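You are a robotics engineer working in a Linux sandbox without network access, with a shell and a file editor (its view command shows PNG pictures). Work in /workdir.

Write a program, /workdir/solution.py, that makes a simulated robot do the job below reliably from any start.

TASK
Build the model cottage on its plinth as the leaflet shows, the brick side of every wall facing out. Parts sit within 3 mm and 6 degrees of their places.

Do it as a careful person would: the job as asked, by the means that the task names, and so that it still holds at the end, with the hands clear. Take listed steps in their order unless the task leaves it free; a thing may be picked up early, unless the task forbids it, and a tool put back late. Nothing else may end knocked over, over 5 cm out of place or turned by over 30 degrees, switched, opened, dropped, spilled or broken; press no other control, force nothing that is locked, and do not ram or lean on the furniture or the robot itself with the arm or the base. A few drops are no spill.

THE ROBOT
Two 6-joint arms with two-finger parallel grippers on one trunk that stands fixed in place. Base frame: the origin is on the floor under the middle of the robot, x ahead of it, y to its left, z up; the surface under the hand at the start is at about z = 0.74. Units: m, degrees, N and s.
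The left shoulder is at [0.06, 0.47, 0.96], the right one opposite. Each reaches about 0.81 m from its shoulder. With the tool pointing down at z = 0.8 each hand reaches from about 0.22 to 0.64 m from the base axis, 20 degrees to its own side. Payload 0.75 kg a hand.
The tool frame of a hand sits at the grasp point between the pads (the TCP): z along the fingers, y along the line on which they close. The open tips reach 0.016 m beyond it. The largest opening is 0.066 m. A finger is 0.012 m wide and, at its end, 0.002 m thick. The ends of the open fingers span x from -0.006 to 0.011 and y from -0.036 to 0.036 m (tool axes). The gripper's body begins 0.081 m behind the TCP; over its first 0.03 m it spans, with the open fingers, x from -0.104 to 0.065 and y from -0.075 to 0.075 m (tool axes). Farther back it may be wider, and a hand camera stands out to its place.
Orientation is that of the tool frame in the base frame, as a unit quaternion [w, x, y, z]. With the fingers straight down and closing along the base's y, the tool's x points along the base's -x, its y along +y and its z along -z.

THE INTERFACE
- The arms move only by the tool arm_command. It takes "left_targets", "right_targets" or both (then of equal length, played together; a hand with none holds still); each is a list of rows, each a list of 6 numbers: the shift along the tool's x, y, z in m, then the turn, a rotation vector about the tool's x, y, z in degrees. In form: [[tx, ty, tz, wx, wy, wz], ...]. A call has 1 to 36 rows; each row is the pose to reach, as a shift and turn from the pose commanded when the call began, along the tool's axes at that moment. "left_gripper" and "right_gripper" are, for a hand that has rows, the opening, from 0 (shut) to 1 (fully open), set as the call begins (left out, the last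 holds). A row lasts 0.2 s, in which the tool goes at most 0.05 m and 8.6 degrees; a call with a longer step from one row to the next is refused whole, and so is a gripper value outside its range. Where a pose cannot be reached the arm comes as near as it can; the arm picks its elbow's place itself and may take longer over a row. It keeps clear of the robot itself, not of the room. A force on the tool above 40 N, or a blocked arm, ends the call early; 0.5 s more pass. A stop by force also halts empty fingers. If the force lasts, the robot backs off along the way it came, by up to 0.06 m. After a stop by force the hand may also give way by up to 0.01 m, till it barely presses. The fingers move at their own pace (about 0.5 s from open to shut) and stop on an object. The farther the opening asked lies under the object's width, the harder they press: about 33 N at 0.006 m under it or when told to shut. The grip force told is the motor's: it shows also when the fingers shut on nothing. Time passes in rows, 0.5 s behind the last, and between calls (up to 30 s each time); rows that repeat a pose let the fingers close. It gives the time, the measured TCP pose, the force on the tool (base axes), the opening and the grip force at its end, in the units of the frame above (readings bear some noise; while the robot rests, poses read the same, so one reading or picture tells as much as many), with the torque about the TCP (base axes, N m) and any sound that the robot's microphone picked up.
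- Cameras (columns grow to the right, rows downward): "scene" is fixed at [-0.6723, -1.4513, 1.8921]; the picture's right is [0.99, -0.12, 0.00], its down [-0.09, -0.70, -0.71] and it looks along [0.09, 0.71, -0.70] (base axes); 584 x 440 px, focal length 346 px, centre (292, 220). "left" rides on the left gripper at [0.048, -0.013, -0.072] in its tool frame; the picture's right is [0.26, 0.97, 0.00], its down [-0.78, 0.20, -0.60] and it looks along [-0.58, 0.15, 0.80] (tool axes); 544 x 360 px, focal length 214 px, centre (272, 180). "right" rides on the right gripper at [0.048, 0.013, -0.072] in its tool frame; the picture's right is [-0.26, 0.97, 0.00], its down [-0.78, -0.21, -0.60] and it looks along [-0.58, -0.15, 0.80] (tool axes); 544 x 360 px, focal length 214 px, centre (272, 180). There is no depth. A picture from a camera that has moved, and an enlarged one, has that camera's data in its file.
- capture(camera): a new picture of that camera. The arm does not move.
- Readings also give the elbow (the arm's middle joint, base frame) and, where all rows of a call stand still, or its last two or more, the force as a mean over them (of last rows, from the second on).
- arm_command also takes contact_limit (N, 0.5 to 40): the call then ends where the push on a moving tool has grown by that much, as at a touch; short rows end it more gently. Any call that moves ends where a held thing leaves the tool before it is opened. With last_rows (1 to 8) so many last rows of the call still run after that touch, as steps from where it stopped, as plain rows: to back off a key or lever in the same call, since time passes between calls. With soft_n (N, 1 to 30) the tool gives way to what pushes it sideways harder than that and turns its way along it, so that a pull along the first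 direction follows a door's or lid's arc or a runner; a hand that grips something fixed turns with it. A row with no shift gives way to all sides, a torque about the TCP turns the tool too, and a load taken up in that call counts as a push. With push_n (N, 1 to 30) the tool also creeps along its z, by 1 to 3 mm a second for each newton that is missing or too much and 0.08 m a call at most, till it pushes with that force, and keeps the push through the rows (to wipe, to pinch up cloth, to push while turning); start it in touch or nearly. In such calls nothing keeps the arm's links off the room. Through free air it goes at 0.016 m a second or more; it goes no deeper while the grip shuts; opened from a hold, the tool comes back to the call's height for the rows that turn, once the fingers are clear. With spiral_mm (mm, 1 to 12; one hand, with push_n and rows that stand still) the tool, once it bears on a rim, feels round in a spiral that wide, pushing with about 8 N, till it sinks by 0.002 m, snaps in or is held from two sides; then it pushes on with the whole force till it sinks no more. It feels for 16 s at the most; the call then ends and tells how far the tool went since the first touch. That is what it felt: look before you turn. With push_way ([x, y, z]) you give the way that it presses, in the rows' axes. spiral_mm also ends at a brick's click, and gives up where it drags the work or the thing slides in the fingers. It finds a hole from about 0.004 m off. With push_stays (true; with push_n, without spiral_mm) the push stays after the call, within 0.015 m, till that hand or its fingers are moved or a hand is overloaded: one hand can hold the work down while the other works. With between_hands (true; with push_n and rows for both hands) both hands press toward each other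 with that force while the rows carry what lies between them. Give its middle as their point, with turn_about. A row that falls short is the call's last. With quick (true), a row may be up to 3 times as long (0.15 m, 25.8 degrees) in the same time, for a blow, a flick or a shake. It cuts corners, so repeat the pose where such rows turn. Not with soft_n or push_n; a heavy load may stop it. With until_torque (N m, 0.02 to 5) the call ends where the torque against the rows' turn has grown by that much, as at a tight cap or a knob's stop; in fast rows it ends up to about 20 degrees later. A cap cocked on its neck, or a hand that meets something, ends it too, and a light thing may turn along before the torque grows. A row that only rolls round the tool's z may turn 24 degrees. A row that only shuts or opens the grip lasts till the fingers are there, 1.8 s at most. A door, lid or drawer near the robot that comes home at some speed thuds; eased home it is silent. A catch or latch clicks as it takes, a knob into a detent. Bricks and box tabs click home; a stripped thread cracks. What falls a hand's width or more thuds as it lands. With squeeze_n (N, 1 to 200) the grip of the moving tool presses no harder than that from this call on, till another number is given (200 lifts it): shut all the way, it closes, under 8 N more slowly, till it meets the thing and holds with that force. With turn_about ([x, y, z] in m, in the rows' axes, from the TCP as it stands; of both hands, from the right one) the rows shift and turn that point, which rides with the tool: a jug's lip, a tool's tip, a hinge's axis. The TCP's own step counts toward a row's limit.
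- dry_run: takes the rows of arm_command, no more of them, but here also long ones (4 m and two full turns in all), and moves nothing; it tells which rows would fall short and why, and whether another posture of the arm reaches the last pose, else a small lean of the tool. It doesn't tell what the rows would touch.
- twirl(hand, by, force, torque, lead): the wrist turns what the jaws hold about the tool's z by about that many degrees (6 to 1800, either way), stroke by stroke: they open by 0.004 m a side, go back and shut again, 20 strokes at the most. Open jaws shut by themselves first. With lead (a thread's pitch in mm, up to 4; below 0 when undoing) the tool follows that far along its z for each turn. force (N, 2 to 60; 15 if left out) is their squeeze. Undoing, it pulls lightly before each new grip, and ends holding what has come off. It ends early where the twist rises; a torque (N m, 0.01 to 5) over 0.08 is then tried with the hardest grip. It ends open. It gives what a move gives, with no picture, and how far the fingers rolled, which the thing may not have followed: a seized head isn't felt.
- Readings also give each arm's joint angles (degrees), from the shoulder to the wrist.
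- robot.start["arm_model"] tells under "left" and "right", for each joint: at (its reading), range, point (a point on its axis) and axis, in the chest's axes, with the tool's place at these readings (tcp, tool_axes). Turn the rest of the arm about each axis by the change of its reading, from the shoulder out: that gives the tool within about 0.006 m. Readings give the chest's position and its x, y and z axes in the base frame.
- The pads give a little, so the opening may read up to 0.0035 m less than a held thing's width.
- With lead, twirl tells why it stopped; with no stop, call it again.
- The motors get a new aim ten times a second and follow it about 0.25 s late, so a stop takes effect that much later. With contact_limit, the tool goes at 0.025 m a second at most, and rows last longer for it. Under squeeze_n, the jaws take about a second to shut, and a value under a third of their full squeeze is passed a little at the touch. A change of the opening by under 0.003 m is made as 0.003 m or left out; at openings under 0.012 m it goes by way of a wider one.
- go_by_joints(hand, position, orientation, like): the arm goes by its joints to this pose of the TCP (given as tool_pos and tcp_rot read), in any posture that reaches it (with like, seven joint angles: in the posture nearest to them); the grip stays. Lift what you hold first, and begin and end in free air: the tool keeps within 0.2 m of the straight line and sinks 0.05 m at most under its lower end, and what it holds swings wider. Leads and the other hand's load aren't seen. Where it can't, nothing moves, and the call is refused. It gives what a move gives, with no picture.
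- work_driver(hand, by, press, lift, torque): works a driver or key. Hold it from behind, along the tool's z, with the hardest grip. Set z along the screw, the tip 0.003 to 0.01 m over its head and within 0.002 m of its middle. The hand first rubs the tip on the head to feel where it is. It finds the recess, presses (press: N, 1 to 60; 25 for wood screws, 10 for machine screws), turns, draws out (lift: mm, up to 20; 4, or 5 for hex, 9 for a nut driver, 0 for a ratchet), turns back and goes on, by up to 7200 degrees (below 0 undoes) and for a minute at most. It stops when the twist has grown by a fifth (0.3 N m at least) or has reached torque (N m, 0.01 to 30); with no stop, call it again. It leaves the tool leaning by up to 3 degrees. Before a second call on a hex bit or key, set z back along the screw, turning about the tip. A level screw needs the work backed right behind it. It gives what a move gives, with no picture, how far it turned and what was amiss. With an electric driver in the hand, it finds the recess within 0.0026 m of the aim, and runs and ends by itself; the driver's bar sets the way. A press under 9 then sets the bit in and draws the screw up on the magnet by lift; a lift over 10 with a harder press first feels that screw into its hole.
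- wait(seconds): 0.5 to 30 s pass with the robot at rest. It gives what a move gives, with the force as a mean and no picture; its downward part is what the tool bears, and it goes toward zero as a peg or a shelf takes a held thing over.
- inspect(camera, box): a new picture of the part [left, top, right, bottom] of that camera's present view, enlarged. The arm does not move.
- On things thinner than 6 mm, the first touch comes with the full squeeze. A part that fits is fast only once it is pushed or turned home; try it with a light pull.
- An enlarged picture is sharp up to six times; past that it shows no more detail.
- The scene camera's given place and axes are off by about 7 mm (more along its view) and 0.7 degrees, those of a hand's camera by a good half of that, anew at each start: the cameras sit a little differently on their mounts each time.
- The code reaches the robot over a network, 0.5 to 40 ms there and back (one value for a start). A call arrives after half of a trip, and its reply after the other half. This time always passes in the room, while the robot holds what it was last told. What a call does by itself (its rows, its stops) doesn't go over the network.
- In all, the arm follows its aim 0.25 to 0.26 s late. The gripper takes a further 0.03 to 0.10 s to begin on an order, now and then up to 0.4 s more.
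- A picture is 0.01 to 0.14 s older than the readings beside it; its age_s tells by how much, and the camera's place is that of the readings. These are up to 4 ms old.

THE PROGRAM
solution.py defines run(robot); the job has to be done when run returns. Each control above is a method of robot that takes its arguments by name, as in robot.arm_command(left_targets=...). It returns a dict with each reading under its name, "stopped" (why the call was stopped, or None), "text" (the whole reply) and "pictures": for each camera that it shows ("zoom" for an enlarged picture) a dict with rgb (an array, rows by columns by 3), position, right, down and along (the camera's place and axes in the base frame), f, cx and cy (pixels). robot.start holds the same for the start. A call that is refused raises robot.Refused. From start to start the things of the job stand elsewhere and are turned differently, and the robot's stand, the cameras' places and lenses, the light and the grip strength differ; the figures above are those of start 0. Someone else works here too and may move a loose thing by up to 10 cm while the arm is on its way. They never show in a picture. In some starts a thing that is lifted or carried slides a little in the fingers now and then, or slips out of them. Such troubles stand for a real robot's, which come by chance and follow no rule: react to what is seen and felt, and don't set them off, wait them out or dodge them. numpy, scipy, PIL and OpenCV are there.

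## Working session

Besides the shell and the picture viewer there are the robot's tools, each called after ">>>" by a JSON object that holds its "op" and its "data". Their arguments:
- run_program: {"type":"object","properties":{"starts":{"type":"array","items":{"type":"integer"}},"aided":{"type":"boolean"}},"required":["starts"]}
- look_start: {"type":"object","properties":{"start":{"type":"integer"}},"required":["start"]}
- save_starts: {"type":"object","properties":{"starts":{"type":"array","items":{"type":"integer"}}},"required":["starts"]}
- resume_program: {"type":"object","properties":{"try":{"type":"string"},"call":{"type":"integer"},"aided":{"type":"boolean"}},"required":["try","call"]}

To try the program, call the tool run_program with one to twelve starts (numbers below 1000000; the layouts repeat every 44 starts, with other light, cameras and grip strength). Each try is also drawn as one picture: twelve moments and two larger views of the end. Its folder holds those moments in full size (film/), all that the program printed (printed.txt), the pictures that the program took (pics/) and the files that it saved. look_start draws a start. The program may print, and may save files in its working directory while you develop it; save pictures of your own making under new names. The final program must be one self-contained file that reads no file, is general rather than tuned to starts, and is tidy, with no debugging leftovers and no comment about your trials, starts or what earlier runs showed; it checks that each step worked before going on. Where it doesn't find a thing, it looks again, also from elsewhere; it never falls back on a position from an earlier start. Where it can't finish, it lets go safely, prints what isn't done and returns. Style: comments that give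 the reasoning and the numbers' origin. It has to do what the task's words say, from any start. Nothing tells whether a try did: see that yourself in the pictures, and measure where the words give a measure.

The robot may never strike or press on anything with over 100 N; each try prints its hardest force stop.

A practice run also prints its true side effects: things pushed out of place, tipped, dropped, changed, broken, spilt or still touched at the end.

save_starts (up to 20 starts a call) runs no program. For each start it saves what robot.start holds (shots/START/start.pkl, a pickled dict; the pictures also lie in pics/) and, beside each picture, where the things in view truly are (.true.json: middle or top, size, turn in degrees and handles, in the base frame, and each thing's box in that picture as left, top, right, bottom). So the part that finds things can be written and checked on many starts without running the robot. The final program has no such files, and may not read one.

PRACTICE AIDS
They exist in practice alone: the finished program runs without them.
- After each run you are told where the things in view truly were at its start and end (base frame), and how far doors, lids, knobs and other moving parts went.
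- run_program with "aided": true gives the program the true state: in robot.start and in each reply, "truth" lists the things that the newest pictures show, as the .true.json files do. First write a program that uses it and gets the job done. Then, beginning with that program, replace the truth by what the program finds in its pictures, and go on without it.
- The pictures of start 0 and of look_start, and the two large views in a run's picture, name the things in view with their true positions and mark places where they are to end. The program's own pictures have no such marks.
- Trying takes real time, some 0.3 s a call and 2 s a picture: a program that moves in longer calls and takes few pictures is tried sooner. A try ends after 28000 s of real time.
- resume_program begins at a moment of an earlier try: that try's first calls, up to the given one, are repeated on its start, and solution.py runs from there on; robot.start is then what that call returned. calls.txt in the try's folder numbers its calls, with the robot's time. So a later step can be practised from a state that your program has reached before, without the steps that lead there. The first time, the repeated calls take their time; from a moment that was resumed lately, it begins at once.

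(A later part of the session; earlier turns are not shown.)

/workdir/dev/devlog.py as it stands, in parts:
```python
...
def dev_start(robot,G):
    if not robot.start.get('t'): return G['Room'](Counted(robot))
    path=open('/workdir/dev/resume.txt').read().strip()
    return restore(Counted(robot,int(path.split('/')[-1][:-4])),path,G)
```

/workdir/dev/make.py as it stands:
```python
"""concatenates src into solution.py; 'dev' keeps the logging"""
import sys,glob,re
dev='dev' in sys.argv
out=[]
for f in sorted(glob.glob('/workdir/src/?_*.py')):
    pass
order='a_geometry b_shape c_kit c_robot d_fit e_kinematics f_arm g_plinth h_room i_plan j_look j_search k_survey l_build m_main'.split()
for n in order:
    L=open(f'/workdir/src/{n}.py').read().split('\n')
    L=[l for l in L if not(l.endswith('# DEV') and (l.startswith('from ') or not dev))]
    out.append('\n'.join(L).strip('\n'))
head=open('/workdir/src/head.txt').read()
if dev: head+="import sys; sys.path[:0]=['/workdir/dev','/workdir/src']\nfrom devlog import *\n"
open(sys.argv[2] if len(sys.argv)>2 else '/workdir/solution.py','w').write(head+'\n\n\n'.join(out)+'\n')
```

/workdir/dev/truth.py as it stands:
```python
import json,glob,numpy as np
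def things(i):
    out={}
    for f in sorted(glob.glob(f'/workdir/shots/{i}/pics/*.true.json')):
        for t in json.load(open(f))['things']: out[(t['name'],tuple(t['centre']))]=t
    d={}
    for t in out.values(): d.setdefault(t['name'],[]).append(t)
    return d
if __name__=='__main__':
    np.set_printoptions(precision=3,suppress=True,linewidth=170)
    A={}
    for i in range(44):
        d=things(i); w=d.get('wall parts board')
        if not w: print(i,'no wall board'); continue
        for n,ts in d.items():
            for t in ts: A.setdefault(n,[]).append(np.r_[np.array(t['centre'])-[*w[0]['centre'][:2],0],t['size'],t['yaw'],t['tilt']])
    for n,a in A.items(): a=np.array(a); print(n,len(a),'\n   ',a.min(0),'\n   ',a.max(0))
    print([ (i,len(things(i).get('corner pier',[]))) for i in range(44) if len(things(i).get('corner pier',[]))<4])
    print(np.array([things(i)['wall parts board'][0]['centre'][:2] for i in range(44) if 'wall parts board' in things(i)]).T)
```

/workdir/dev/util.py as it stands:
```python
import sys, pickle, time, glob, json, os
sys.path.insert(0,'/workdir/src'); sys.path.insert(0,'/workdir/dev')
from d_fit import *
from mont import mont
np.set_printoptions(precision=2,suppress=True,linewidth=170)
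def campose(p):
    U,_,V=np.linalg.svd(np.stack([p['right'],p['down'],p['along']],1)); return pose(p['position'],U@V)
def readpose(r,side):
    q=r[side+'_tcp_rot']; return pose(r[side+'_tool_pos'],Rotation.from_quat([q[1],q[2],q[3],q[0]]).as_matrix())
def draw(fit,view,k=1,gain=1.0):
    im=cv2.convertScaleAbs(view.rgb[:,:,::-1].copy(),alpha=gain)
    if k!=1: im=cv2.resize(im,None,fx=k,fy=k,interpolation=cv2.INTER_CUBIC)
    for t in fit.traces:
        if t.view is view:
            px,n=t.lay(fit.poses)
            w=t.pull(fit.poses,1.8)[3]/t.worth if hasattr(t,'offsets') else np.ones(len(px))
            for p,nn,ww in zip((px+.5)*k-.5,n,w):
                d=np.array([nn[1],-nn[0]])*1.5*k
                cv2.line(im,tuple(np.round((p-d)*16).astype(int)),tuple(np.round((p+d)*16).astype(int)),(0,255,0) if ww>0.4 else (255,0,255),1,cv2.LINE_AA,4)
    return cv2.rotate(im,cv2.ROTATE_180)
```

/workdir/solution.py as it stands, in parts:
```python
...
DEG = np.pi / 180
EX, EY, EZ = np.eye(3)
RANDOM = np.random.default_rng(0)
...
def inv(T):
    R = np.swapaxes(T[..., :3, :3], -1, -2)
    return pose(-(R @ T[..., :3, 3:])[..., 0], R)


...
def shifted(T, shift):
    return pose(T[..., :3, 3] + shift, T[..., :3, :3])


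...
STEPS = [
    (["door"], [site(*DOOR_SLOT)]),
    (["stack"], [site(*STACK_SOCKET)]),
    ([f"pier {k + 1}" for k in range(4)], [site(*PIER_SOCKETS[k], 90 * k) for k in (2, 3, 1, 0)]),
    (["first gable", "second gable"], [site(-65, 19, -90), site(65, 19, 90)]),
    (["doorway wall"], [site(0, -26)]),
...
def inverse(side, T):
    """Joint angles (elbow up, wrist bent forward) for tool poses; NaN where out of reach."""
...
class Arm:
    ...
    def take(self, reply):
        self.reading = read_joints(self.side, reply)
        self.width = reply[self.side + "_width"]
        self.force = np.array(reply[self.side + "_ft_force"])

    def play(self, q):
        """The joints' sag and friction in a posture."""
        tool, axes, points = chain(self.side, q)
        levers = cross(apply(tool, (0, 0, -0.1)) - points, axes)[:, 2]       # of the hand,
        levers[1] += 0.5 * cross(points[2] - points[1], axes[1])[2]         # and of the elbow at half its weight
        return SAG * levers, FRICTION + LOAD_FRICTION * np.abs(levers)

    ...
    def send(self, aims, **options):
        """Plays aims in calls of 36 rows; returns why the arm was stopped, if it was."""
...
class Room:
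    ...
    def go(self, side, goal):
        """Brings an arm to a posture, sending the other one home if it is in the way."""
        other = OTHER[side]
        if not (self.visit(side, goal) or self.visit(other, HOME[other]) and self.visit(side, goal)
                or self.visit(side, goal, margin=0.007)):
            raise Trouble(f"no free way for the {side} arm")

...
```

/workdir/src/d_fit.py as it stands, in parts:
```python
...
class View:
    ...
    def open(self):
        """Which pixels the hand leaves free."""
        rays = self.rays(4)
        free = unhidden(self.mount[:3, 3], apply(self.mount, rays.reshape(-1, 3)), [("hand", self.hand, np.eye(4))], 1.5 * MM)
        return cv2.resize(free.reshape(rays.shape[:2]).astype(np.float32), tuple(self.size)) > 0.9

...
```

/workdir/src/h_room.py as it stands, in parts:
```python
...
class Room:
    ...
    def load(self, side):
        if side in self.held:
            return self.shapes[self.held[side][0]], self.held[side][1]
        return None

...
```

```bash
cd /workdir; grep -n "" runs/026_start30/log.txt | sed -n 180,222p | cut -c1-260; echo; for s in 13 30 40 6; do echo == $s; grep -E "press|hover|seat|plan|TROUBLE" runs/026_start$s/log.txt | cut -c1-170 | grep -A8 -E "plan .*(gable|wall)" | grep -v "^--" | head -60; done
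```

```text
180:[ 817  104] lifted second gable 0.0049 [-0.8 -1.  -4.1]
181:[ 817  104] checkpoint 280 holding second gable
182:[ 845  108]   fit37 second gable [('l', 0.55, 38), ('r', 0.59, 250)] {'plinth': 0.76, 'stack': 0.6, 'pier 4': 0.57, 'pier 2': 0.48} moved [-0.64  0.32  0.67  0.   -1.77  2.55]
183:[ 845  108]    doubt 0.53
184:[ 845  108] hover second gable lean [0. 0. 0.] [-0.33  0.48  0.92  1.79 -1.23 -0.43]
185:[ 852  108]   press 1 64 [-0.04 -0.1  -0.24 -0.7   0.12 -2.48] [-0.1 -2.7  0.8]
186:[ 855  108]   press 1 43 [-0.22 -0.12 -0.3  -0.23 -0.28  0.5 ] [ 0.3 -2.1  0.5]
187:[ 860  108]   press 1 21 [-0.23 -0.18 -0.06  0.3  -0.4   0.43] [ 0.9 -2.2  1.1]
188:[ 864  108]   press 1 0 [-0.57 -0.33 -0.19  0.27 -0.11  2.92] [-1.4 -0.3  2.2]
189:[ 875  108]   press 2 0 [-0.02 -0.93 -0.27  0.94 -0.84  2.  ] [ 0.9 -3.3  5.5]
190:[ 875  108] seat 0.0 [-0.02 -0.93 -0.27  0.94 -0.84  1.5 ] [ 0.9 -3.3  5.5]
191:[ 881  110]   fit38 second gable [('l', 0.72, 47), ('r', 0.5, 250)] {'plinth': 0.75, 'stack': 0.65, 'pier 4': 0.51, 'pier 2': 0.48} moved [-0.52  0.37 -1.23 -1.61 -0.62  0.67]
192:[ 881  110]    doubt 0.35
193:[ 881  110] judge second gable True [-0.52  0.37 -1.22 -0.92 -0.27  0.67]
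194:[ 881  110] checkpoint 296 before doorway wall
195:[ 884  112] plan doorway wall [('left', array([12.,  0., 63.]), array([ 0.5 ,  0.  , -0.87]))]
196:[ 898  113]   fit39 doorway wall [('l', 0.63, 69)] {'weather': 0.55, 'wall bo': 0.53} moved [-0.5   0.1   0.   -0.69  0.91 -0.52]
197:[ 902  113] close doorway wall [-0.1  -0.19 -0.1   0.17 -0.24  0.16] [1.9 1.7 4.1]
198:[ 909  113] lifted doorway wall 0.0049 [ 0.3 -1.  -4.8]
199:[ 909  113] checkpoint 303 holding doorway wall
200:[ 931  115]   fit40 doorway wall [('l', 0.6, 57), ('r', 0.68, 250)] {'plinth': 0.78, 'door': 0.67, 'stack': 0.61, 'pier 2': 0.61} moved [ 0.31  0.07 -0.35 -0.11 -3.32  0.2 ]
201:[ 931  115]    doubt 0.31
202:[ 931  115] hover doorway wall lean [0. 0. 0.] [ 0.03 -0.25 -0.07  2.65 -4.99  1.79]
203:[ 938  115]   press 1 64 [-0.8  -0.32  0.03 -0.87 -1.35  6.54] [-0.4  1.2  7.5]
204:[ 946  115]   press 2 64 [ 0.29 -0.3  -0.86 -2.4  -2.15  0.3 ] [ 1.  -0.6  3.2]
205:[ 949  115]   press 1 43 [-0.42 -0.39 -0.44 -0.36 -0.91  7.15] [-2.2  3.6  9.2]
206:[ 959  115]   press 2 43 [ 0.07 -0.7  -0.98  0.01 -0.81  1.92] [-0.2  0.8  5.2]
207:[ 963  115]   press 1 21 [ 0.13 -0.63 -0.87  1.35  1.31  4.33] [-2.   5.7 11.2]
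208:[ 971  115]   press 2 21 [ 0.08 -0.63 -0.48  1.39  0.28  4.1 ] [-4.2  8.2  7.5]
209:[ 977  115]   press None 21 [-0.07 -0.69 -0.71  1.91 -0.07  3.03] [-0.7  2.7  7.1]
210:[ 977  115] seat 0.0 [-0.07 -0.69 -0.71  1.91 -0.07 24.53] [-0.7  2.7  7.1]
211:[ 988  121]   fit41 doorway wall [('l', 0.49, 90), ('r', 0.27, 250)] {'plinth': 0.63, 'door': 0.4, 'pier 2': 0.55, 'pier 3': 0.37} moved [ 1.46  2.79  1.51 -0.39  2.67  6.03]
212:[ 994  126]   fit42 doorway wall [('l', 0.54, 75), ('r', 0.27, 250)] {'plinth': 0.64, 'door': 0.32, 'pier 2': 0.55, 'pier 3': 0.36} moved [ 0.26 -0.98 -0.25  0.63 -0.59  6.37]
213:[1023  135]   fit43 doorway wall [('l', 0.44, 53), ('1', 0.27, 250), ('r', 0.36, 85)] {'plinth': 0.62, 'door': 0.23, 'pier 2': 0.52, 'pier 3': 0.45} moved [-1.11 -0.27 -0.57  0.74 -0.95 -3.33]
214:[1032  143]   fit44 doorway wall [('l', 0.65, 74), ('1', 0.23, 250), ('r', 0.35, 73)] {'plinth': 0.63, 'door': 0.25, 'pier 2': 0.5, 'pier 3': 0.43} moved [ 1.73 -3.05 -0.66  0.79 -0.61  6.48]
215:[1057  155]   fit45 doorway wall [('l', 0.49, 75), ('1', 0.23, 250), ('1', 0.29, 118), ('r', 0.25, 250)] {'plinth': 0.57, 'door': 0.37, 'pier 2': 0.56, 'pier 3': 0.5} moved [0.49 0.47 0.7  0.28 0.6  4.42]
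216:[1070  168]   fit46 doorway wall [('l', 0.5, 74), ('1', 0.25, 250), ('1', 0.26, 108), ('r', 0.24, 250)] {'plinth': 0.58, 'door': 0.51, 'pier 2': 0.56, 'pier 3': 0.51} moved [-2.18 -1.95  1.99 -0.73  2.13  2.87]
217:[1070  168] TROUBLE the doorway wall is not seen in its place
218:[1070  168] checkpoint 325 trouble
219:[1124  176]   fit47 plinth [('1', 0.65, 250), ('1', 0.64, 245), ('1', 0.67, 247), ('1', 0.68, 250)] {'door': 0.52, 'stack': 0.56, 'pier 1': 0.6, 'pier 2': 0.65, 'pier 3': 0.64, 'pier 4': 0.61, 'first g': 0.65, 'second ': 0.67, 'doorway': 0.29} moved [-0.01
220:[1125  177]   fit48 door [('1', 0.74, 23), ('1', 0.82, 40), ('1', 0.71, 43), ('1', 0.61, 68)] {'plinth': 0.66} moved [0.21 4.36 0.35 1.49 1.51 0.44]
221:[1125  177] judge door False [0.22 4.36 0.32 1.43 1.53 0.49]
222:[1127  179]   fit49 stack [('1', 0.63, 250), ('1', 0.57, 250), ('1', 0.53, 222), ('1', 0.5, 223)] {'plinth': 0.67} moved [ 0.23  0.19 -2.21 -0.94  0.04  0.64]

== 13
[1145  171] plan first gable [('left', array([  0.,   0., 104.]), array([-0.,  0., -1.]))]
[1181  173] hover first gable lean [0. 0. 0.] [-0.48  1.25 -0.42 -1.67 -3.83  0.23]
[1187  174]   press 1 64 [ 0.14 -0.21 -0.37  0.08 -0.34 -1.3 ] [ 1.3 -0.8  2. ]
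[1190  174]   press 1 43 [-0.08  0.06  0.02 -0.62 -0.39 -1.92] [ 1.7 -1.4  2.1]
[1194  174]   press 1 21 [ 0.1   0.01 -0.02  0.38  0.24 -0.61] [ 0.9 -1.8  1.6]
[1197  174]   press 1 0 [-0.01 -0.21  0.23  0.57 -0.41  1.58] [ 3.3 -1.6 12. ]
[1197  174] seat 0.0 [-0.01 -0.21  0.23  0.57 -0.41  1.08] [ 3.3 -1.6 12. ]
[1203  175] plan second gable [('left', array([-18.,   0.,  90.]), array([ 0.71, -0.  , -0.71]))]
[1278  183] hover second gable lean [0. 0. 0.] [ 0.63  1.07 -0.35 -0.64  1.88 -5.26]
[1283  183]   press 1 64 [ 0.09  0.14 -0.14  0.22 -0.97  0.21] [ 0.5 -0.6  1.4]
[1286  183]   press 1 43 [ 0.17  0.04 -0.27  0.24 -0.55  0.26] [-0.5 -1.8  1.5]
[1290  183]   press 1 21 [ 0.05  0.01 -0.03  0.95 -0.77 -1.02] [ 0.3 -1.4  0.8]
[1294  183]   press 1 0 [ 0.12 -0.08  0.09  0.03 -0.38 -0.76] [ 0.3 -1.7  1.3]
[1294  183] seat 0.0 [ 0.12 -0.08  0.09  0.03 -0.38 -1.26] [ 0.3 -1.7  1.3]
[1303  187] plan doorway wall [('left', array([12.,  0., 63.]), array([ 0.5 ,  0.  , -0.87]))]
[1342  189] hover doorway wall lean [0. 0. 0.] [-1.08 -0.22 -0.13  4.4  -7.33  2.81]
[1348  189]   press 1 64 [ 0.21 -0.11 -0.18  0.39  0.24 -0.24] [ 0.6 -1.5  1.9]
[1353  189]   press 1 43 [ 0.14 -0.06  0.08  0.5   0.55 -0.46] [ 0.9 -1.   1.7]
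[1357  189]   press 1 21 [ 0.13 -0.15  0.09  0.11  0.73  0.19] [ 1.7 -0.9  1.6]
[1361  189]   press 1 0 [ 0.05 -0.11  0.24  0.27  0.39  1.05] [ 1.3 -0.2  4.4]
[1361  189] seat 0.0 [ 0.05 -0.11  0.24  0.27  0.39  0.55] [ 1.3 -0.2  4.4]
[1369  193] plan weathered wall [('left', array([ 6.,  0., 63.]), array([-0.26,  0.  , -0.97]))]
[1412  197] hover weathered wall lean [0. 0. 0.] [ 0.02  0.18 -0.7   2.24 -1.41 -1.09]
[1419  197]   press 1 64 [ 0.04  0.12 -0.02  0.35 -0.11 -0.39] [ 1.  -1.8  2.1]
[1423  197]   press 1 43 [ 0.1   0.01  0.05  0.01  0.65 -0.66] [ 1.8 -0.5  0.2]
[1428  197]   press 1 21 [ 0.01  0.    0.19  0.14  0.5  -0.29] [ 1.6 -1.6  0.7]
[1432  197]   press 1 0 [ 0.03 -0.03  0.13  0.54  0.33  0.74] [ 1.9 -1.1  4.4]
[1432  197] seat 0.0 [ 0.03 -0.03  0.13  0.54  0.33  0.24] [ 1.9 -1.1  4.4]
[1439  198] plan roof [('right', array([70.,  0., 68.]), array([-0.5 ,  0.  , -0.87]))]
[1479  202] hover roof lean [-0.38 -2.4   0.  ] [ 0.08  0.75 -0.05 -2.44  2.38 -1.47]
== 30
[ 749  100] plan first gable [('left', array([  0.,   0., 104.]), array([ 0.,  0., -1.]))]
[ 779  102] hover first gable lean [0. 0. 0.] [-0.42  0.22 -0.98 -0.68 -2.93 -1.07]
[ 785  102]   press 1 64 [-0.11  0.03 -0.11  0.45  0.38 -1.14] [ 5.3 -5.3  1.9]
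[ 789  102]   press 1 43 [-0.09  0.14 -0.11  0.45  0.69 -0.  ] [ 1.2 -1.3  2.1]
[ 793  102]   press 1 21 [ 0.23 -0.07 -0.25  0.65  0.55  0.01] [ 1.  -1.3  2.4]
[ 797  102]   press 1 0 [-0.16 -0.11  0.05  1.09  0.67  1.94] [ 1.8 -1.8  1.7]
[ 797  102] seat 0.0 [-0.16 -0.11  0.05  1.09  0.67  1.44] [ 1.8 -1.8  1.7]
[ 803  104] plan second gable [('left', array([-18.,   0.,  90.]), array([ 0.87,  0.  , -0.5 ]))]
[ 845  108] hover second gable lean [0. 0. 0.] [-0.33  0.48  0.92  1.79 -1.23 -0.43]
[ 852  108]   press 1 64 [-0.04 -0.1  -0.24 -0.7   0.12 -2.48] [-0.1 -2.7  0.8]
[ 855  108]   press 1 43 [-0.22 -0.12 -0.3  -0.23 -0.28  0.5 ] [ 0.3 -2.1  0.5]
[ 860  108]   press 1 21 [-0.23 -0.18 -0.06  0.3  -0.4   0.43] [ 0.9 -2.2  1.1]
[ 864  108]   press 1 0 [-0.57 -0.33 -0.19  0.27 -0.11  2.92] [-1.4 -0.3  2.2]
[ 875  108]   press 2 0 [-0.02 -0.93 -0.27  0.94 -0.84  2.  ] [ 0.9 -3.3  5.5]
[ 875  108] seat 0.0 [-0.02 -0.93 -0.27  0.94 -0.84  1.5 ] [ 0.9 -3.3  5.5]
[ 884  112] plan doorway wall [('left', array([12.,  0., 63.]), array([ 0.5 ,  0.  , -0.87]))]
[ 931  115] hover doorway wall lean [0. 0. 0.] [ 0.03 -0.25 -0.07  2.65 -4.99  1.79]
[ 938  115]   press 1 64 [-0.8  -0.32  0.03 -0.87 -1.35  6.54] [-0.4  1.2  7.5]
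[ 946  115]   press 2 64 [ 0.29 -0.3  -0.86 -2.4  -2.15  0.3 ] [ 1.  -0.6  3.2]
[ 949  115]   press 1 43 [-0.42 -0.39 -0.44 -0.36 -0.91  7.15] [-2.2  3.6  9.2]
[ 959  115]   press 2 43 [ 0.07 -0.7  -0.98  0.01 -0.81  1.92] [-0.2  0.8  5.2]
[ 963  115]   press 1 21 [ 0.13 -0.63 -0.87  1.35  1.31  4.33] [-2.   5.7 11.2]
[ 971  115]   press 2 21 [ 0.08 -0.63 -0.48  1.39  0.28  4.1 ] [-4.2  8.2  7.5]
[ 977  115]   press None 21 [-0.07 -0.69 -0.71  1.91 -0.07  3.03] [-0.7  2.7  7.1]
== 40
== 6
[1197  187] plan first gable [('left', array([-18.,   0.,  90.]), array([ 0.97,  0.  , -0.26])), ('right', array([18.,  0., 90.]), array([-0.5 ,  0.  , -0.87]))]
[1265  190] hover first gable lean [0. 0. 0.] [ 0.19 -0.84 -0.27  4.21 -3.41 -4.8 ]
[1269  190]   press 1 64 [-0.03 -0.18  0.45 -0.7   0.03 -4.24] [0.3 1.9 2.3]
[1272  190]   press 1 43 [-0.06 -0.03  0.07  0.5  -1.24 -1.95] [-0.1  0.5  1.5]
[1275  190]   press 1 21 [-0.51  0.05 -0.07 -0.22 -0.9  -2.48] [1.5 1.4 1.5]
[1278  190]   press 1 0 [-0.17 -0.29  0.27  1.09 -0.07  0.91] [-1.   2.  10.2]
[1278  190] seat 0.0 [-0.17 -0.29  0.27  1.09 -0.07  0.41] [-1.   2.  10.2]
[1283  191] plan second gable [('left', array([18.,  0., 90.]), array([ 0.26,  0.  , -0.97])), ('right', array([-18.,   0.,  90.]), array([ 0.97,  0.  , -0.26]))]
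[1339  193] TROUBLE a straight move is out of the right arm's reach
[1520  223] plan second gable [('left', array([18., -1., 89.]), array([ 0.2 , -0.  , -0.98])), ('right', array([-18.,   0.,  90.]), array([ 0.97, -0.  , -0.26]))]
[1596  228] hover second gable lean [0. 0. 0.] [-0.3   1.39  0.68 -2.15 -0.31 -8.42]
[1602  228]   press 1 64 [-0.04 -0.32 -0.03 -0.2   0.23 -0.09] [ 0.7 -0.8  1.6]
[1606  228]   press 1 43 [ 0.22 -0.58  0.11  0.1   0.62  1.47] [-0.1  0.3  1.8]
[1611  228]   press 1 21 [ 0.02 -0.62 -0.09  1.68  1.26  3.02] [-3.8 -3.6  2.7]
[1621  228]   press 2 21 [ 0.07 -0.28 -0.48  1.5   0.25  0.08] [-2.4 -1.1  1.5]
[1625  228]   press 1 0 [-0.29 -0.33  0.1   0.28  0.72  2.3 ] [-2.7 -3.5  3.5]
[1625  228] seat 0.0 [-0.29 -0.33  0.1   0.28  0.72  1.8 ] [-2.7 -3.5  3.5]
[1634  232] plan doorway wall [('left', array([-48.,   0.,  63.]), array([ 0.87,  0.  , -0.5 ]))]
[1682  235] hover doorway wall lean [0. 0. 0.] [ 0.67  0.32  0.17 -1.53 -1.51  1.1 ]
[1687  235]   press 1 64 [ 0.15  0.05  0.03  0.03  1.02 -1.96] [ 0.9 -0.3  1.9]
[1690  235]   press 1 48 [ 0.24  0.14 -0.06 -0.74  0.6  -2.92] [-0.2  0.4  0.8]
[1690  235] seat 0.048 [ 0.24  0.14 -0.06 -0.74  0.6  -3.42] [-0.2  0.4  0.8]
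[1704  245] plan weathered wall [('left', array([ 0.,  0., 63.]), array([-0.61,  0.  , -0.79])), ('right', array([-42.,   0.,  63.]), array([ 0.61,  0.  , -0.79]))]
[1781  247] hover weathered wall lean [0. 0. 0.] [ 1.57 -0.11 -0.09  0.45  2.28  3.  ]
[1786  247]   press 1 64 [-0.05 -0.    0.26 -0.71 -0.18 -0.96] [0.9 0.  1.7]
[1791  247]   press 1 48 [ 0.06 -0.    0.3  -0.47 -0.19 -0.79] [1.2 0.4 2.4]
[1791  247] seat 0.048 [ 0.06 -0.    0.3  -0.47 -0.19 -1.29] [1.2 0.4 2.4]
[1803  254] plan roof [('right', array([-25.,   0.,  68.]), array([-0.5 ,  0.  , -0.87]))]
[1824  254] TROUBLE the roof has left the right hand
[2022  284] plan roof [('right', array([-25.,   0.,  68.]), array([-0.5 ,  0.  , -0.87]))]
[2095  291] hover roof lean [-0.18 -4.96  0.  ] [-1.91  0.37  0.19  0.79  4.2   1.98]
```

```bash
cd /workdir; awk -F'[][]' '$2+0>=905 && $2+0<=950' runs/026_start30/moves.txt; ls runs/026_start30/ runs/026_start30/pics | head -30; python -c "
import json;d=json.load(open('shots/30/pics/000_left.true.json'));print(d.keys());print(d['things'][:3])"
```

```text
[ 909] l 2 T [-0.09 -0.26 -0.06  1.07 -0.65  0.37] [ 0.3 -1.  -4.8] 4.9 
[ 917] l 2 - [-0.22  0.04  0.41  2.61  2.18  1.17] [-3.7  5.8 -1.4] 4.9 
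[ 929] r 1 - [ 0.42  0.27 -0.24  0.01  0.05  1.96] [ 2.   5.9 -1.3] 41.2 
[ 934] l 1 - [-0.57  0.02 -0.26  0.19 -2.55  3.15] [ 2.9 -4.4  4.4] 5.1 
[ 938] l 1 T [-0.8  -0.32  0.03 -0.85 -1.36  6.54] [-0.4  1.2  7.5] 4.9 
[ 949] l 1 T [-0.42 -0.39 -0.44 -0.34 -0.92  7.15] [-2.2  3.6  9.2] 5.3 
runs/026_start30/:
calls.txt
cp
film
film.png
fits
log.txt
moves.txt
pics
printed.txt
solution.py

runs/026_start30/pics:
000_left.json
000_left.png
000_right.json
000_right.png
000_scene.json
000_scene.png
006_zoom.json
006_zoom.png
009_zoom.json
009_zoom.png
012_zoom.json
012_zoom.png
014_zoom.json
014_zoom.png
017_zoom.json
017_zoom.png
019_zoom.json
dict_keys(['time_s', 'things'])
[{'name': 'cottage plinth', 'centre': [0.428, 0.009, 0.753], 'size': [0.21, 0.172, 0.026], 'yaw': -82.0, 'tilt': 0, 'foot_top_z': [0.74, 0.766], 'box': [19, 0, 215, 133]}, {'name': 'corner pier', 'centre': [0.301, 0.205, 0.794], 'size': [0.024, 0.024, 0.087], 'yaw': -90.0, 'tilt': 0, 'foot_top_z': [0.751, 0.838], 'box': [274, 0, 301, 10]}, {'name': 'corner pier', 'centre': [0.373, 0.205, 0.794], 'size': [0.024, 0.024, 0.087], 'yaw': -90.0, 'tilt': 0, 'foot_top_z': [0.751, 0.838], 'box': [264, 51, 288, 84]}]
```

View /workdir/runs/026_start30/fits/040.jpg

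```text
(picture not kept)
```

```bash
cd /workdir; python dev/make.py dev >/dev/null; echo /workdir/runs/026_start30/cp/303.pkl > dev/resume.txt
cat >> solution.py <<'EOF'


def run(robot):
    import pickle
    room = dev_start(robot, globals())
    name, side = "doorway wall", "left"
    arm = room.arms[side]
    site = STEPS[4][1][0]
    T = shifted(room.places["plinth"] @ site, EZ * 0.13) @ inv(room.held[side][1])
    room.go(side, inverse(side, T))
    base = arm.aim.copy()
    log = []
    def to(aim, rows=3, **kw):
        a0 = arm.aim.copy()
        arm.send([a0 + (aim - a0) * (k + 1) / rows for k in range(rows)], **kw)
        log.append((aim.copy(), arm.reading.copy(), arm.play(arm.reading)))
    fr = arm.play(arm.reading)[1]
    centre = arm.reading - arm.play(arm.reading)[0]
    # all joints together, in small steps up and down, three amplitudes
    for amp in (1.2, 0.5, 0.9):
        for way in (1, -1):
            a0 = arm.aim.copy()
            goal = centre + way * (fr + amp * DEG)
            for k in range(10):
                to(a0 + (goal - a0) * (k + 1) / 10, 1)
    for k in range(3):
        r = robot.wait(seconds=2); arm.take(r); log.append((arm.aim.copy(), arm.reading.copy(), arm.play(arm.reading)))
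    # single jumps
    for k in range(40):
        to(centre + RANDOM.choice([-1, 1], 6) * (fr + RANDOM.uniform(0, 1.0, 6) * DEG), 3)
    pickle.dump(log, open("hyst.pkl", "wb"))
EOF
```

```text
(no output)
```

>>> {"op": "resume_program", "data": {"try": "026_start30", "call": 303, "aided": true}}

```text
start 30: the program ran to its end; ended at 811 s after 104 calls; force stops 0; side effects: cot front is still touched; picture: runs/027_start30/film.png
truly, at the start (base frame, m): cottage plinth middle [0.428, 0.009, 0.753], turned -82.0 degrees; corner pier middle [0.301, 0.205, 0.794], turned -90.0 degrees; corner pier middle [0.373, 0.205, 0.794], turned -90.0 degrees; corner pier middle [0.445, 0.205, 0.794], turned -90.0 degrees; corner pier middle [0.576, 0.199, 0.783], turned 176.0 degrees; doorway wall middle [0.294, 0.338, 0.786], turned -90.0 degrees; weathered wall middle [0.359, 0.338, 0.786], turned -90.0 degrees; gable wall middle [0.434, 0.338, 0.81], turned -90.0 degrees; gable wall middle [0.509, 0.337, 0.81], turned -90.0 degrees; model door middle [0.332, -0.167, 0.79], turned -93.0 degrees; chimney stack middle [0.324, -0.337, 0.839], turned -93.0 degrees; model lamp post middle [0.329, -0.232, 0.799], turned -93.0 degrees; slate roof middle [0.474, -0.239, 0.784], turned -93.0 degrees; chimney pot middle [0.396, -0.356, 0.76], turned -93.0 degrees; wall parts board middle [0.409, 0.29, 0.755], turned -90.0 degrees; roof parts board middle [0.413, -0.256, 0.753], turned -93.0 degrees
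truly, at the end (base frame, m): cottage plinth middle [0.428, 0.009, 0.753], turned -82.0 degrees; corner pier middle [0.481, 0.082, 0.795], turned -172.0 degrees; corner pier middle [0.41, -0.059, 0.795], turned 8.0 degrees; corner pier middle [0.392, 0.07, 0.795], turned -82.0 degrees; corner pier middle [0.499, -0.047, 0.795], turned 98.0 degrees; doorway wall middle [0.416, 0.008, 0.94], turned -81.0 degrees; weathered wall middle [0.359, 0.338, 0.786], turned -90.0 degrees; gable wall middle [0.436, 0.076, 0.826], turned -172.0 degrees; gable wall middle [0.454, -0.053, 0.826], turned 7.0 degrees; model door middle [0.406, 0.028, 0.79], turned -81.0 degrees; chimney stack middle [0.45, -0.019, 0.84], turned -82.0 degrees; slate roof middle [0.474, -0.239, 0.784], turned -93.0 degrees; roof parts board middle [0.413, -0.256, 0.753], turned -93.0 degrees; cottage leaflet middle [0.705, 0.015, 0.873], turned -90.0 degrees; wall parts board middle [0.409, 0.29, 0.755], turned -90.0 degrees
```

```bash
cd /workdir; cat > dev/h1.py <<'EOF'
import pickle,numpy as np,sys
np.set_printoptions(precision=2,suppress=True,linewidth=200)
L=pickle.load(open(sys.argv[1],'rb')); D=np.pi/180
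A=np.array([l[0] for l in L])/D; Q=np.array([l[1] for l in L])/D; S=np.array([l[2][0] for l in L])/D; F=np.array([l[2][1] for l in L])/D
print('q',Q[0],'friction',F[0])
for k in list(range(8,42))+[59,60,61,62]: print(k,'dq',Q[k]-Q[k-1],'  aim+sag-q',A[k]+S[k]-Q[k])
print()
for j in range(6):
    dq=np.diff(Q[62:,j]); lag=(A+S-Q)[63:,j]
    up=dq>0.03; dn=dq<-0.03
    print(j,'up',lag[up].mean().round(2),lag[up].std().round(2),'down',lag[dn].mean().round(2),lag[dn].std().round(2),'F',F[0,j].round(2))
    o=np.argsort(dq); print('   ',' '.join(f'{dq[i]:.1f}:{lag[i]:.2f}' for i in o if abs(dq[i])>.03))
EOF
python dev/h1.py runs/027_start30/hyst.pkl
```

```text
q [-48.13  29.83  69.48 -20.68  55.79  38.1 ] friction [0.14 1.29 0.52 0.18 0.3  0.18]
8 dq [ 0.03  0.19  0.24 -0.    0.04  0.1 ]   aim+sag-q [0.28 1.39 0.15 0.05 0.58 0.28]
9 dq [0.23 0.24 0.08 0.01 0.28 0.2 ]   aim+sag-q [0.23 1.28 0.28 0.13 0.5  0.28]
10 dq [ 0.01 -0.01  0.08 -0.2  -0.    0.1 ]   aim+sag-q [-0.04  0.79 -0.15  0.06  0.21 -0.1 ]
11 dq [-0.11  0.01 -0.11 -0.14 -0.11 -0.1 ]   aim+sag-q [-0.2   0.28 -0.38 -0.08  0.02 -0.27]
12 dq [-0.29 -0.02 -0.47 -0.06 -0.09 -0.6 ]   aim+sag-q [-0.18 -0.19 -0.25 -0.29 -0.19  0.05]
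13 dq [-0.28 -0.01 -0.01 -0.49 -0.59  0.  ]   aim+sag-q [-0.16 -0.68 -0.58 -0.08  0.1  -0.22]
14 dq [-0.24 -0.04 -0.79 -0.3   0.05 -0.3 ]   aim+sag-q [-0.19 -1.13 -0.13 -0.06 -0.24 -0.2 ]
15 dq [-0.38 -0.53 -0.09 -0.05 -0.56 -0.7 ]   aim+sag-q [-0.07 -1.09 -0.38 -0.28  0.02  0.22]
16 dq [-0.26 -0.23 -0.6  -0.19 -0.09 -0.2 ]   aim+sag-q [-0.09 -1.36 -0.13 -0.36 -0.18  0.15]
17 dq [-0.39 -0.44 -0.43 -0.14 -0.02 -0.2 ]   aim+sag-q [ 0.03 -1.42 -0.04 -0.49 -0.46  0.07]
18 dq [-0.24 -0.58 -0.11 -0.49 -0.72 -0.4 ]   aim+sag-q [ 0.   -1.34 -0.27 -0.28 -0.04  0.2 ]
19 dq [-0.24 -0.5  -0.69 -0.21 -0.19 -0.1 ]   aim+sag-q [-0.03 -1.34  0.08 -0.35 -0.14  0.02]
20 dq [-0.   -0.11  0.01  0.16 -0.07 -0.1 ]   aim+sag-q [ 0.17 -0.8   0.34 -0.3   0.15  0.33]
21 dq [ 0.16 -0.08  0.37 -0.16 -0.    0.3 ]   aim+sag-q [ 0.21 -0.29  0.24  0.07  0.38  0.23]
22 dq [0.02 0.02 0.19 0.31 0.06 0.1 ]   aim+sag-q [ 0.39  0.11  0.33 -0.04  0.56  0.34]
23 dq [0.31 0.   0.29 0.07 0.53 0.3 ]   aim+sag-q [0.28 0.53 0.31 0.1  0.26 0.24]
24 dq [0.13 0.04 0.19 0.48 0.02 0.1 ]   aim+sag-q [ 0.35  0.92  0.4  -0.18  0.46  0.35]
25 dq [0.29 0.02 0.37 0.03 0.14 0.3 ]   aim+sag-q [0.26 1.32 0.3  0.   0.56 0.26]
26 dq [ 0.33  0.21  0.42 -0.04  0.36  0.3 ]   aim+sag-q [0.13 1.53 0.15 0.25 0.42 0.16]
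27 dq [0.01 0.52 0.17 0.53 0.38 0.  ]   aim+sag-q [ 0.32  1.44  0.25 -0.08  0.27  0.37]
28 dq [ 0.35  0.4   0.54 -0.08 -0.08  0.6 ]   aim+sag-q [ 0.16  1.46 -0.01  0.21  0.57 -0.03]
29 dq [0.06 0.67 0.03 0.56 0.48 0.  ]   aim+sag-q [ 0.3   1.23  0.23 -0.15  0.32  0.18]
30 dq [ 0.05  0.02 -0.   -0.16  0.14  0.1 ]   aim+sag-q [ 0.13  0.85  0.02 -0.12  0.02 -0.06]
31 dq [-0.    0.   -0.03 -0.   -0.22 -0.3 ]   aim+sag-q [-0.    0.49 -0.15 -0.25  0.08  0.11]
32 dq [-0.02  0.   -0.02 -0.01 -0.12  0.  ]   aim+sag-q [-0.11  0.13 -0.33 -0.38  0.04 -0.03]
33 dq [-0.01 -0.   -0.22 -0.61 -0.01  0.  ]   aim+sag-q [-0.23 -0.22 -0.32  0.1  -0.12 -0.16]
34 dq [-0.14 -0.   -0.2  -0.02 -0.19  0.  ]   aim+sag-q [-0.22 -0.58 -0.32 -0.01 -0.08 -0.3 ]
35 dq [-0.33  0.   -0.39  0.21  0.02 -0.9 ]   aim+sag-q [-0.02 -0.93 -0.13 -0.36 -0.26  0.46]
36 dq [-0.02 -0.02 -0.31 -0.41 -0.12  0.1 ]   aim+sag-q [-0.13 -1.27 -0.03 -0.09 -0.3   0.23]
37 dq [-0.18 -0.53 -0.06  0.02 -0.47 -0.1 ]   aim+sag-q [-0.07 -1.1  -0.18 -0.24  0.02  0.19]
38 dq [-0.1  -0.32 -0.04 -0.32 -0.11  0.  ]   aim+sag-q [-0.11 -1.14 -0.34 -0.06 -0.02  0.06]
39 dq [-0.11 -0.38 -0.18 -0.01 -0.19 -0.1 ]   aim+sag-q [-0.12 -1.13 -0.37 -0.18  0.01  0.02]
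40 dq [-0.   -0.01 -0.04 -0.01 -0.01  0.1 ]   aim+sag-q [ 0.05 -0.72 -0.08  0.    0.23  0.1 ]
41 dq [ 0.02 -0.06  0.05  0.21  0.41  0.  ]   aim+sag-q [ 0.2  -0.26  0.12 -0.03  0.02  0.27]
59 dq [-0.22 -0.38 -0.41 -0.13 -0.08  0.  ]   aim+sag-q [-0.08 -1.21 -0.22 -0.39 -0.27  0.12]
60 dq [-0.02 -0.14 -0.08 -0.06 -0.12  0.  ]   aim+sag-q [-0.06 -1.07 -0.14 -0.32 -0.15  0.12]
61 dq [-0.03 -0.06 -0.13 -0.02  0.03  0.  ]   aim+sag-q [-0.03 -1.   -0.   -0.3  -0.18  0.12]
62 dq [-0.   -0.15  0.03 -0.02 -0.03  0.  ]   aim+sag-q [-0.03 -0.86 -0.03 -0.28 -0.15  0.12]

0 up 0.15 0.08 down -0.08 0.07 F 0.14
    -1.6:-0.03 -1.6:-0.12 -1.5:-0.12 -1.4:-0.10 -1.3:-0.02 -1.2:-0.12 -1.1:-0.07 -1.1:-0.07 -0.5:-0.12 -0.5:-0.00 -0.3:-0.23 -0.3:0.01 -0.3:0.07 -0.2:-0.08 -0.1:-0.14 0.0:0.22 0.0:0.13 0.1:0.20 0.1:-0.07 0.1:0.15 0.1:-0.03 0.1:0.18 0.1:0.12 0.2:0.13 0.3:0.16 0.3:0.08 0.5:0.23 0.7:0.15 0.7:0.25 1.0:0.11 1.2:0.28 1.3:0.15 1.4:0.21 1.4:0.22 1.5:0.18 1.7:0.14 1.9:0.17
1 up 1.11 0.61 down -0.99 0.24 F 1.29
    -1.8:-0.94 -1.6:-1.04 -1.3:-1.14 -1.1:-1.06 -1.1:-1.12 -0.9:-1.11 -0.8:-1.32 -0.3:-1.09 -0.2:-1.24 -0.2:-1.13 -0.1:-1.13 -0.1:-0.91 -0.1:-0.70 -0.1:-1.26 -0.1:-0.53 -0.1:-0.67 -0.0:-0.50 0.0:-1.04 0.1:1.17 0.2:1.20 0.2:1.44 0.2:0.82 0.3:1.05 0.3:0.98 0.6:1.51 0.8:1.38 0.9:1.33 0.9:1.37 1.1:1.25 1.2:1.31 1.7:1.40 1.7:1.53
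2 up 0.36 0.37 down -0.09 0.28 F 0.52
    -2.1:-0.02 -1.8:-0.06 -1.8:-0.08 -1.7:-0.21 -1.7:-0.48 -1.3:-0.19 -0.8:0.01 -0.8:-0.39 -0.7:-0.60 -0.6:-0.27 -0.5:-0.20 -0.3:0.52 -0.3:-0.22 -0.3:-0.02 -0.1:-0.10 -0.1:0.00 -0.1:0.29 -0.1:0.42 0.0:0.39 0.0:-0.33 0.1:-0.15 0.1:0.35 0.2:-0.26 0.3:0.26 0.4:0.06 0.5:0.13 0.6:0.80 1.0:0.18 1.0:0.96 1.1:0.56 1.1:0.66 1.4:0.12 1.5:0.59 1.7:0.50 1.8:0.58 1.8:1.02 1.8:0.50
3 up 0.01 0.14 down -0.22 0.15 F 0.18
    -1.5:-0.28 -1.5:-0.26 -1.3:-0.50 -1.1:-0.44 -1.0:-0.37 -1.0:-0.00 -0.8:-0.32 -0.7:-0.34 -0.5:-0.20 -0.4:-0.22 -0.3:-0.05 -0.3:-0.14 -0.2:-0.16 -0.2:-0.32 -0.1:0.03 -0.1:-0.09 -0.1:-0.05 0.0:0.13 0.1:-0.02 0.2:-0.24 0.2:0.11 0.2:-0.20 0.2:0.08 0.3:-0.14 0.4:0.01 0.5:-0.08 0.7:-0.03 0.7:-0.06 0.8:0.01 0.8:-0.12 0.9:0.31 0.9:0.12 0.9:0.08 0.9:0.13 0.9:-0.25 1.4:0.13 1.6:0.18
4 up 0.1 0.29 down -0.15 0.25 F 0.3
    -2.1:0.18 -1.5:-0.38 -1.3:-0.54 -0.8:-0.79 -0.7:-0.30 -0.7:0.16 -0.5:-0.05 -0.5:-0.00 -0.5:-0.16 -0.4:-0.11 -0.3:-0.23 -0.3:0.25 -0.3:-0.11 -0.3:0.07 -0.2:0.04 -0.2:-0.20 -0.2:-0.11 -0.1:-0.11 -0.1:-0.42 0.0:0.02 0.1:-0.03 0.1:-0.20 0.1:-0.07 0.2:-0.10 0.2:0.13 0.3:0.01 0.4:0.09 0.4:-0.23 0.4:-0.14 0.4:0.20 0.6:-0.19 1.1:-0.03 1.1:0.04 1.2:0.71 1.5:0.44 1.5:0.63 1.6:0.59
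5 up 0.25 0.22 down 0.08 0.22 F 0.18
    -1.9:0.08 -1.5:0.05 -1.5:0.12 -1.4:-0.02 -1.2:0.13 -1.1:0.27 -0.7:-0.29 -0.7:-0.37 -0.6:0.05 -0.4:0.32 -0.4:0.19 -0.4:0.33 -0.3:-0.17 -0.1:0.09 -0.1:0.44 0.1:-0.05 0.1:-0.05 0.1:0.19 0.2:0.19 0.3:0.16 0.3:0.20 0.4:0.23 0.4:0.14 0.5:0.59 0.6:0.67 0.7:0.16 0.8:0.25 0.8:0.40 0.8:0.27 0.8:0.15 0.9:0.66 1.0:0.65 1.3:0.18 1.3:0.01 1.4:0.03
```

```bash
cd /workdir; grep -E "likeliest|judge pier|plan pier|TROUBLE" runs/026_start40/log.txt | cut -c1-200 | head -40; cat dev/world.py | head -60
```

```text
[ 278   43]   likeliest pier 1 [0.42 0.1  0.77] ['0.66/900/127', '0.53/901/53', '0.62/878/30', '0.52/879/22']
[ 313   47]   likeliest pier 1 [0.42 0.1  0.77] ['0.60/486/47', '0.41/507/24', '0.40/481/18', '0.46/444/6']
[ 324   58]   likeliest pier 2 [0.34 0.   0.75] ['0.72/953/182', '0.60/969/136', '0.56/1025/102', '0.65/982/75']
[ 359   60]   likeliest pier 2 [0.34 0.   0.75] ['0.75/558/112', '0.52/565/71', '0.62/578/49', '0.53/679/42']
[ 368   70]   likeliest pier 3 [0.5  0.07 0.76] ['0.66/1134/141', '0.61/1203/135', '0.49/1082/125', '0.57/1192/89']
[ 403   73]   likeliest pier 3 [0.5  0.07 0.76] ['0.55/630/71', '0.57/684/66', '0.37/671/24', '0.38/663/33']
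[ 416   85]   likeliest pier 4 [0.64 0.14 0.75] ['0.69/482/141', '0.61/534/103', '0.59/457/92', '0.72/358/66']
[ 447   88]   likeliest pier 4 [0.63 0.14 0.75] ['0.67/696/125', '0.42/711/74', '0.48/656/35', '0.43/739/54']
[ 447   88] judge pier 1 False [ -0.8    0.2    7.34 -50.88 124.15  -0.54]
[ 447   88] judge pier 2 False [  -9.15  117.72 -114.98 -132.42   24.35  -12.81]
[ 447   88] judge pier 3 False [ 73.56 -58.65 -54.94 -61.31 103.94  -6.53]
[ 447   88] judge pier 4 False [ 29.14  85.37 -20.56  73.93 169.49 -14.9 ]
[ 542   95] plan pier 2 [('left', array([ 0.,  0., 10.]), array([-1.,  0.,  0.])), ('right', array([ 0.,  0., 61.]), array([ 0.31,  0.  , -0.95]))]
[ 608   97] judge pier 2 True [ 0.21  0.31 -0.25 -0.36  0.   -0.03]
[ 609   98] plan pier 1 [('right', array([ 0.,  0., 61.]), array([-0.71,  0.  , -0.71]))]
[ 677  102] judge pier 1 True [ 0.58  0.4   0.14  0.26  0.09 -0.12]
[ 678  102] plan pier 3 [('right', array([ 0.,  0., 48.]), array([ 0.  ,  0.81, -0.59]))]
[ 748  108] judge pier 3 True [-0.11 -0.04  0.23 -0.64 -0.18  0.36]
[ 748  108] TROUBLE no arm can both take the pier 4 and build it in
[ 793  116] judge pier 1 True [-0.08  0.19  0.25 -0.   -0.03  0.24]
[ 794  117] judge pier 2 True [-0.22  0.33 -0.22 -0.5  -0.55  0.05]
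[ 796  118] judge pier 3 True [-0.06  0.19  1.17 -0.48 -0.14  0.32]
[ 873  132] TROUBLE no arm can both take the pier 4 and build it in
[ 911  140] judge pier 1 True [ 0.15 -0.01 -0.17  0.17  0.43  0.14]
[ 912  141] judge pier 2 True [-0.01  0.34 -0.18 -0.61 -0.28  0.18]
[ 914  142] judge pier 3 True [-0.12  0.71  0.06 -1.05 -0.31 -0.04]
[ 993  155] TROUBLE no arm can both take the pier 4 and build it in
[1030  163] judge pier 1 True [ 0.07  0.24 -0.47 -0.21  0.29  0.34]
[1031  164] judge pier 2 True [ 0.03 -0.56  0.51  0.17 -0.07  0.25]
[1032  165] judge pier 3 True [-0.04 -0.15 -0.03 -0.3  -0.63 -0.2 ]
[1105  179] TROUBLE no arm can both take the pier 4 and build it in
[1145  186] judge pier 1 True [ 0.1   0.28 -0.15 -0.16  0.19  0.38]
[1146  187] judge pier 2 True [ 0.04  0.14  0.66 -0.35 -0.15  0.5 ]
[1147  188] judge pier 3 True [-0.09  0.31 -0.21 -0.46 -0.18  0.16]
[1221  200] TROUBLE no arm can both take the pier 4 and build it in
[1255  206] judge pier 1 True [-0.05  0.34 -0.1  -0.17  0.15  0.23]
[1255  206] judge pier 2 True [-0.3   0.1  -0.21 -0.41 -0.63  0.33]
[1256  207] judge pier 3 True [ 0.03 -0.08  1.33 -0.1  -0.09  0.17]
[1330  220] TROUBLE no arm can both take the pier 4 and build it in
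"""true poses of the things from the saved starts (development only)"""
from util import *
from h_room import *
import truth
NAMES={'cottage plinth':'plinth','doorway wall':'doorway wall','weathered wall':'weathered wall','model door':'door','chimney stack':'stack','model lamp post':'lamp post','slate roof':'roof','chimney pot':'pot','wall parts board':'wall board','roof parts board':'roof board','corner pier':'pier','gable wall':'gable'}
def true_pose(kind,t):
    R=rot(EZ*t['yaw']*DEG); sh=SHAPES[kind]
    if t['tilt']>3: R=R@rot(EY*t['tilt']*DEG)
    return pose(np.array(t['centre'])-R@sh.middle,R)
def true_places(i):
    P={};S={}
    for n,ts in truth.things(i%44).items():
        if n not in NAMES: continue
        k=NAMES[n]
        for j,t in enumerate(sorted(ts,key=lambda t:t['centre'][0])):
            name=k if k not in('pier','gable') else f'pier {j+1}' if k=='pier' else ('first gable','second gable')[j]
            P[name]=true_pose(k,t); S[name]=SHAPES[k]
    for n,xy,z in (('pot',(.099,-.013),.008),('lamp post',(-.021,-.085),.026)):
        if n not in P: P[n]=P['roof board']@pose([*xy,z]); S[n]=SHAPES[n]
    m=(P['wall board'][:3,3]+P['roof board'][:3,3])/2
    m[2]=TABLE; P['outskirts']=pose(m); S['outskirts']=OUTSKIRTS; P['leaflet']=pose(m)@upright(.198,0,0,-90*DEG); S['leaflet']=SHAPES['leaflet']
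    return P,S
def wire(o,bodies,gain=.7,col=(0,255,0)):
    V=View(o,'c',np.eye(4),np.eye(4),None); im=(255*(o['rgb'][:,:,::-1]/255.)**gain).astype(np.uint8).copy()
    for n,sh,T in bodies:
        for s in sh.solids:
            on=np.abs(s.corners@s.planes[:,:3].T+s.planes[:,3])<1e-6; px,d=V.project(o['cam'],apply(T,s.corners))
            for a,b in zip(*np.nonzero(np.triu(on@on.T.astype(int)>=2,1))):
                if min(d[a],d[b])>.02: cv2.line(im,tuple((px[a]*16).astype(int)),tuple((px[b]*16).astype(int)),col,1,cv2.LINE_AA,4)
    return cv2.rotate(im,cv2.ROTATE_180)
```

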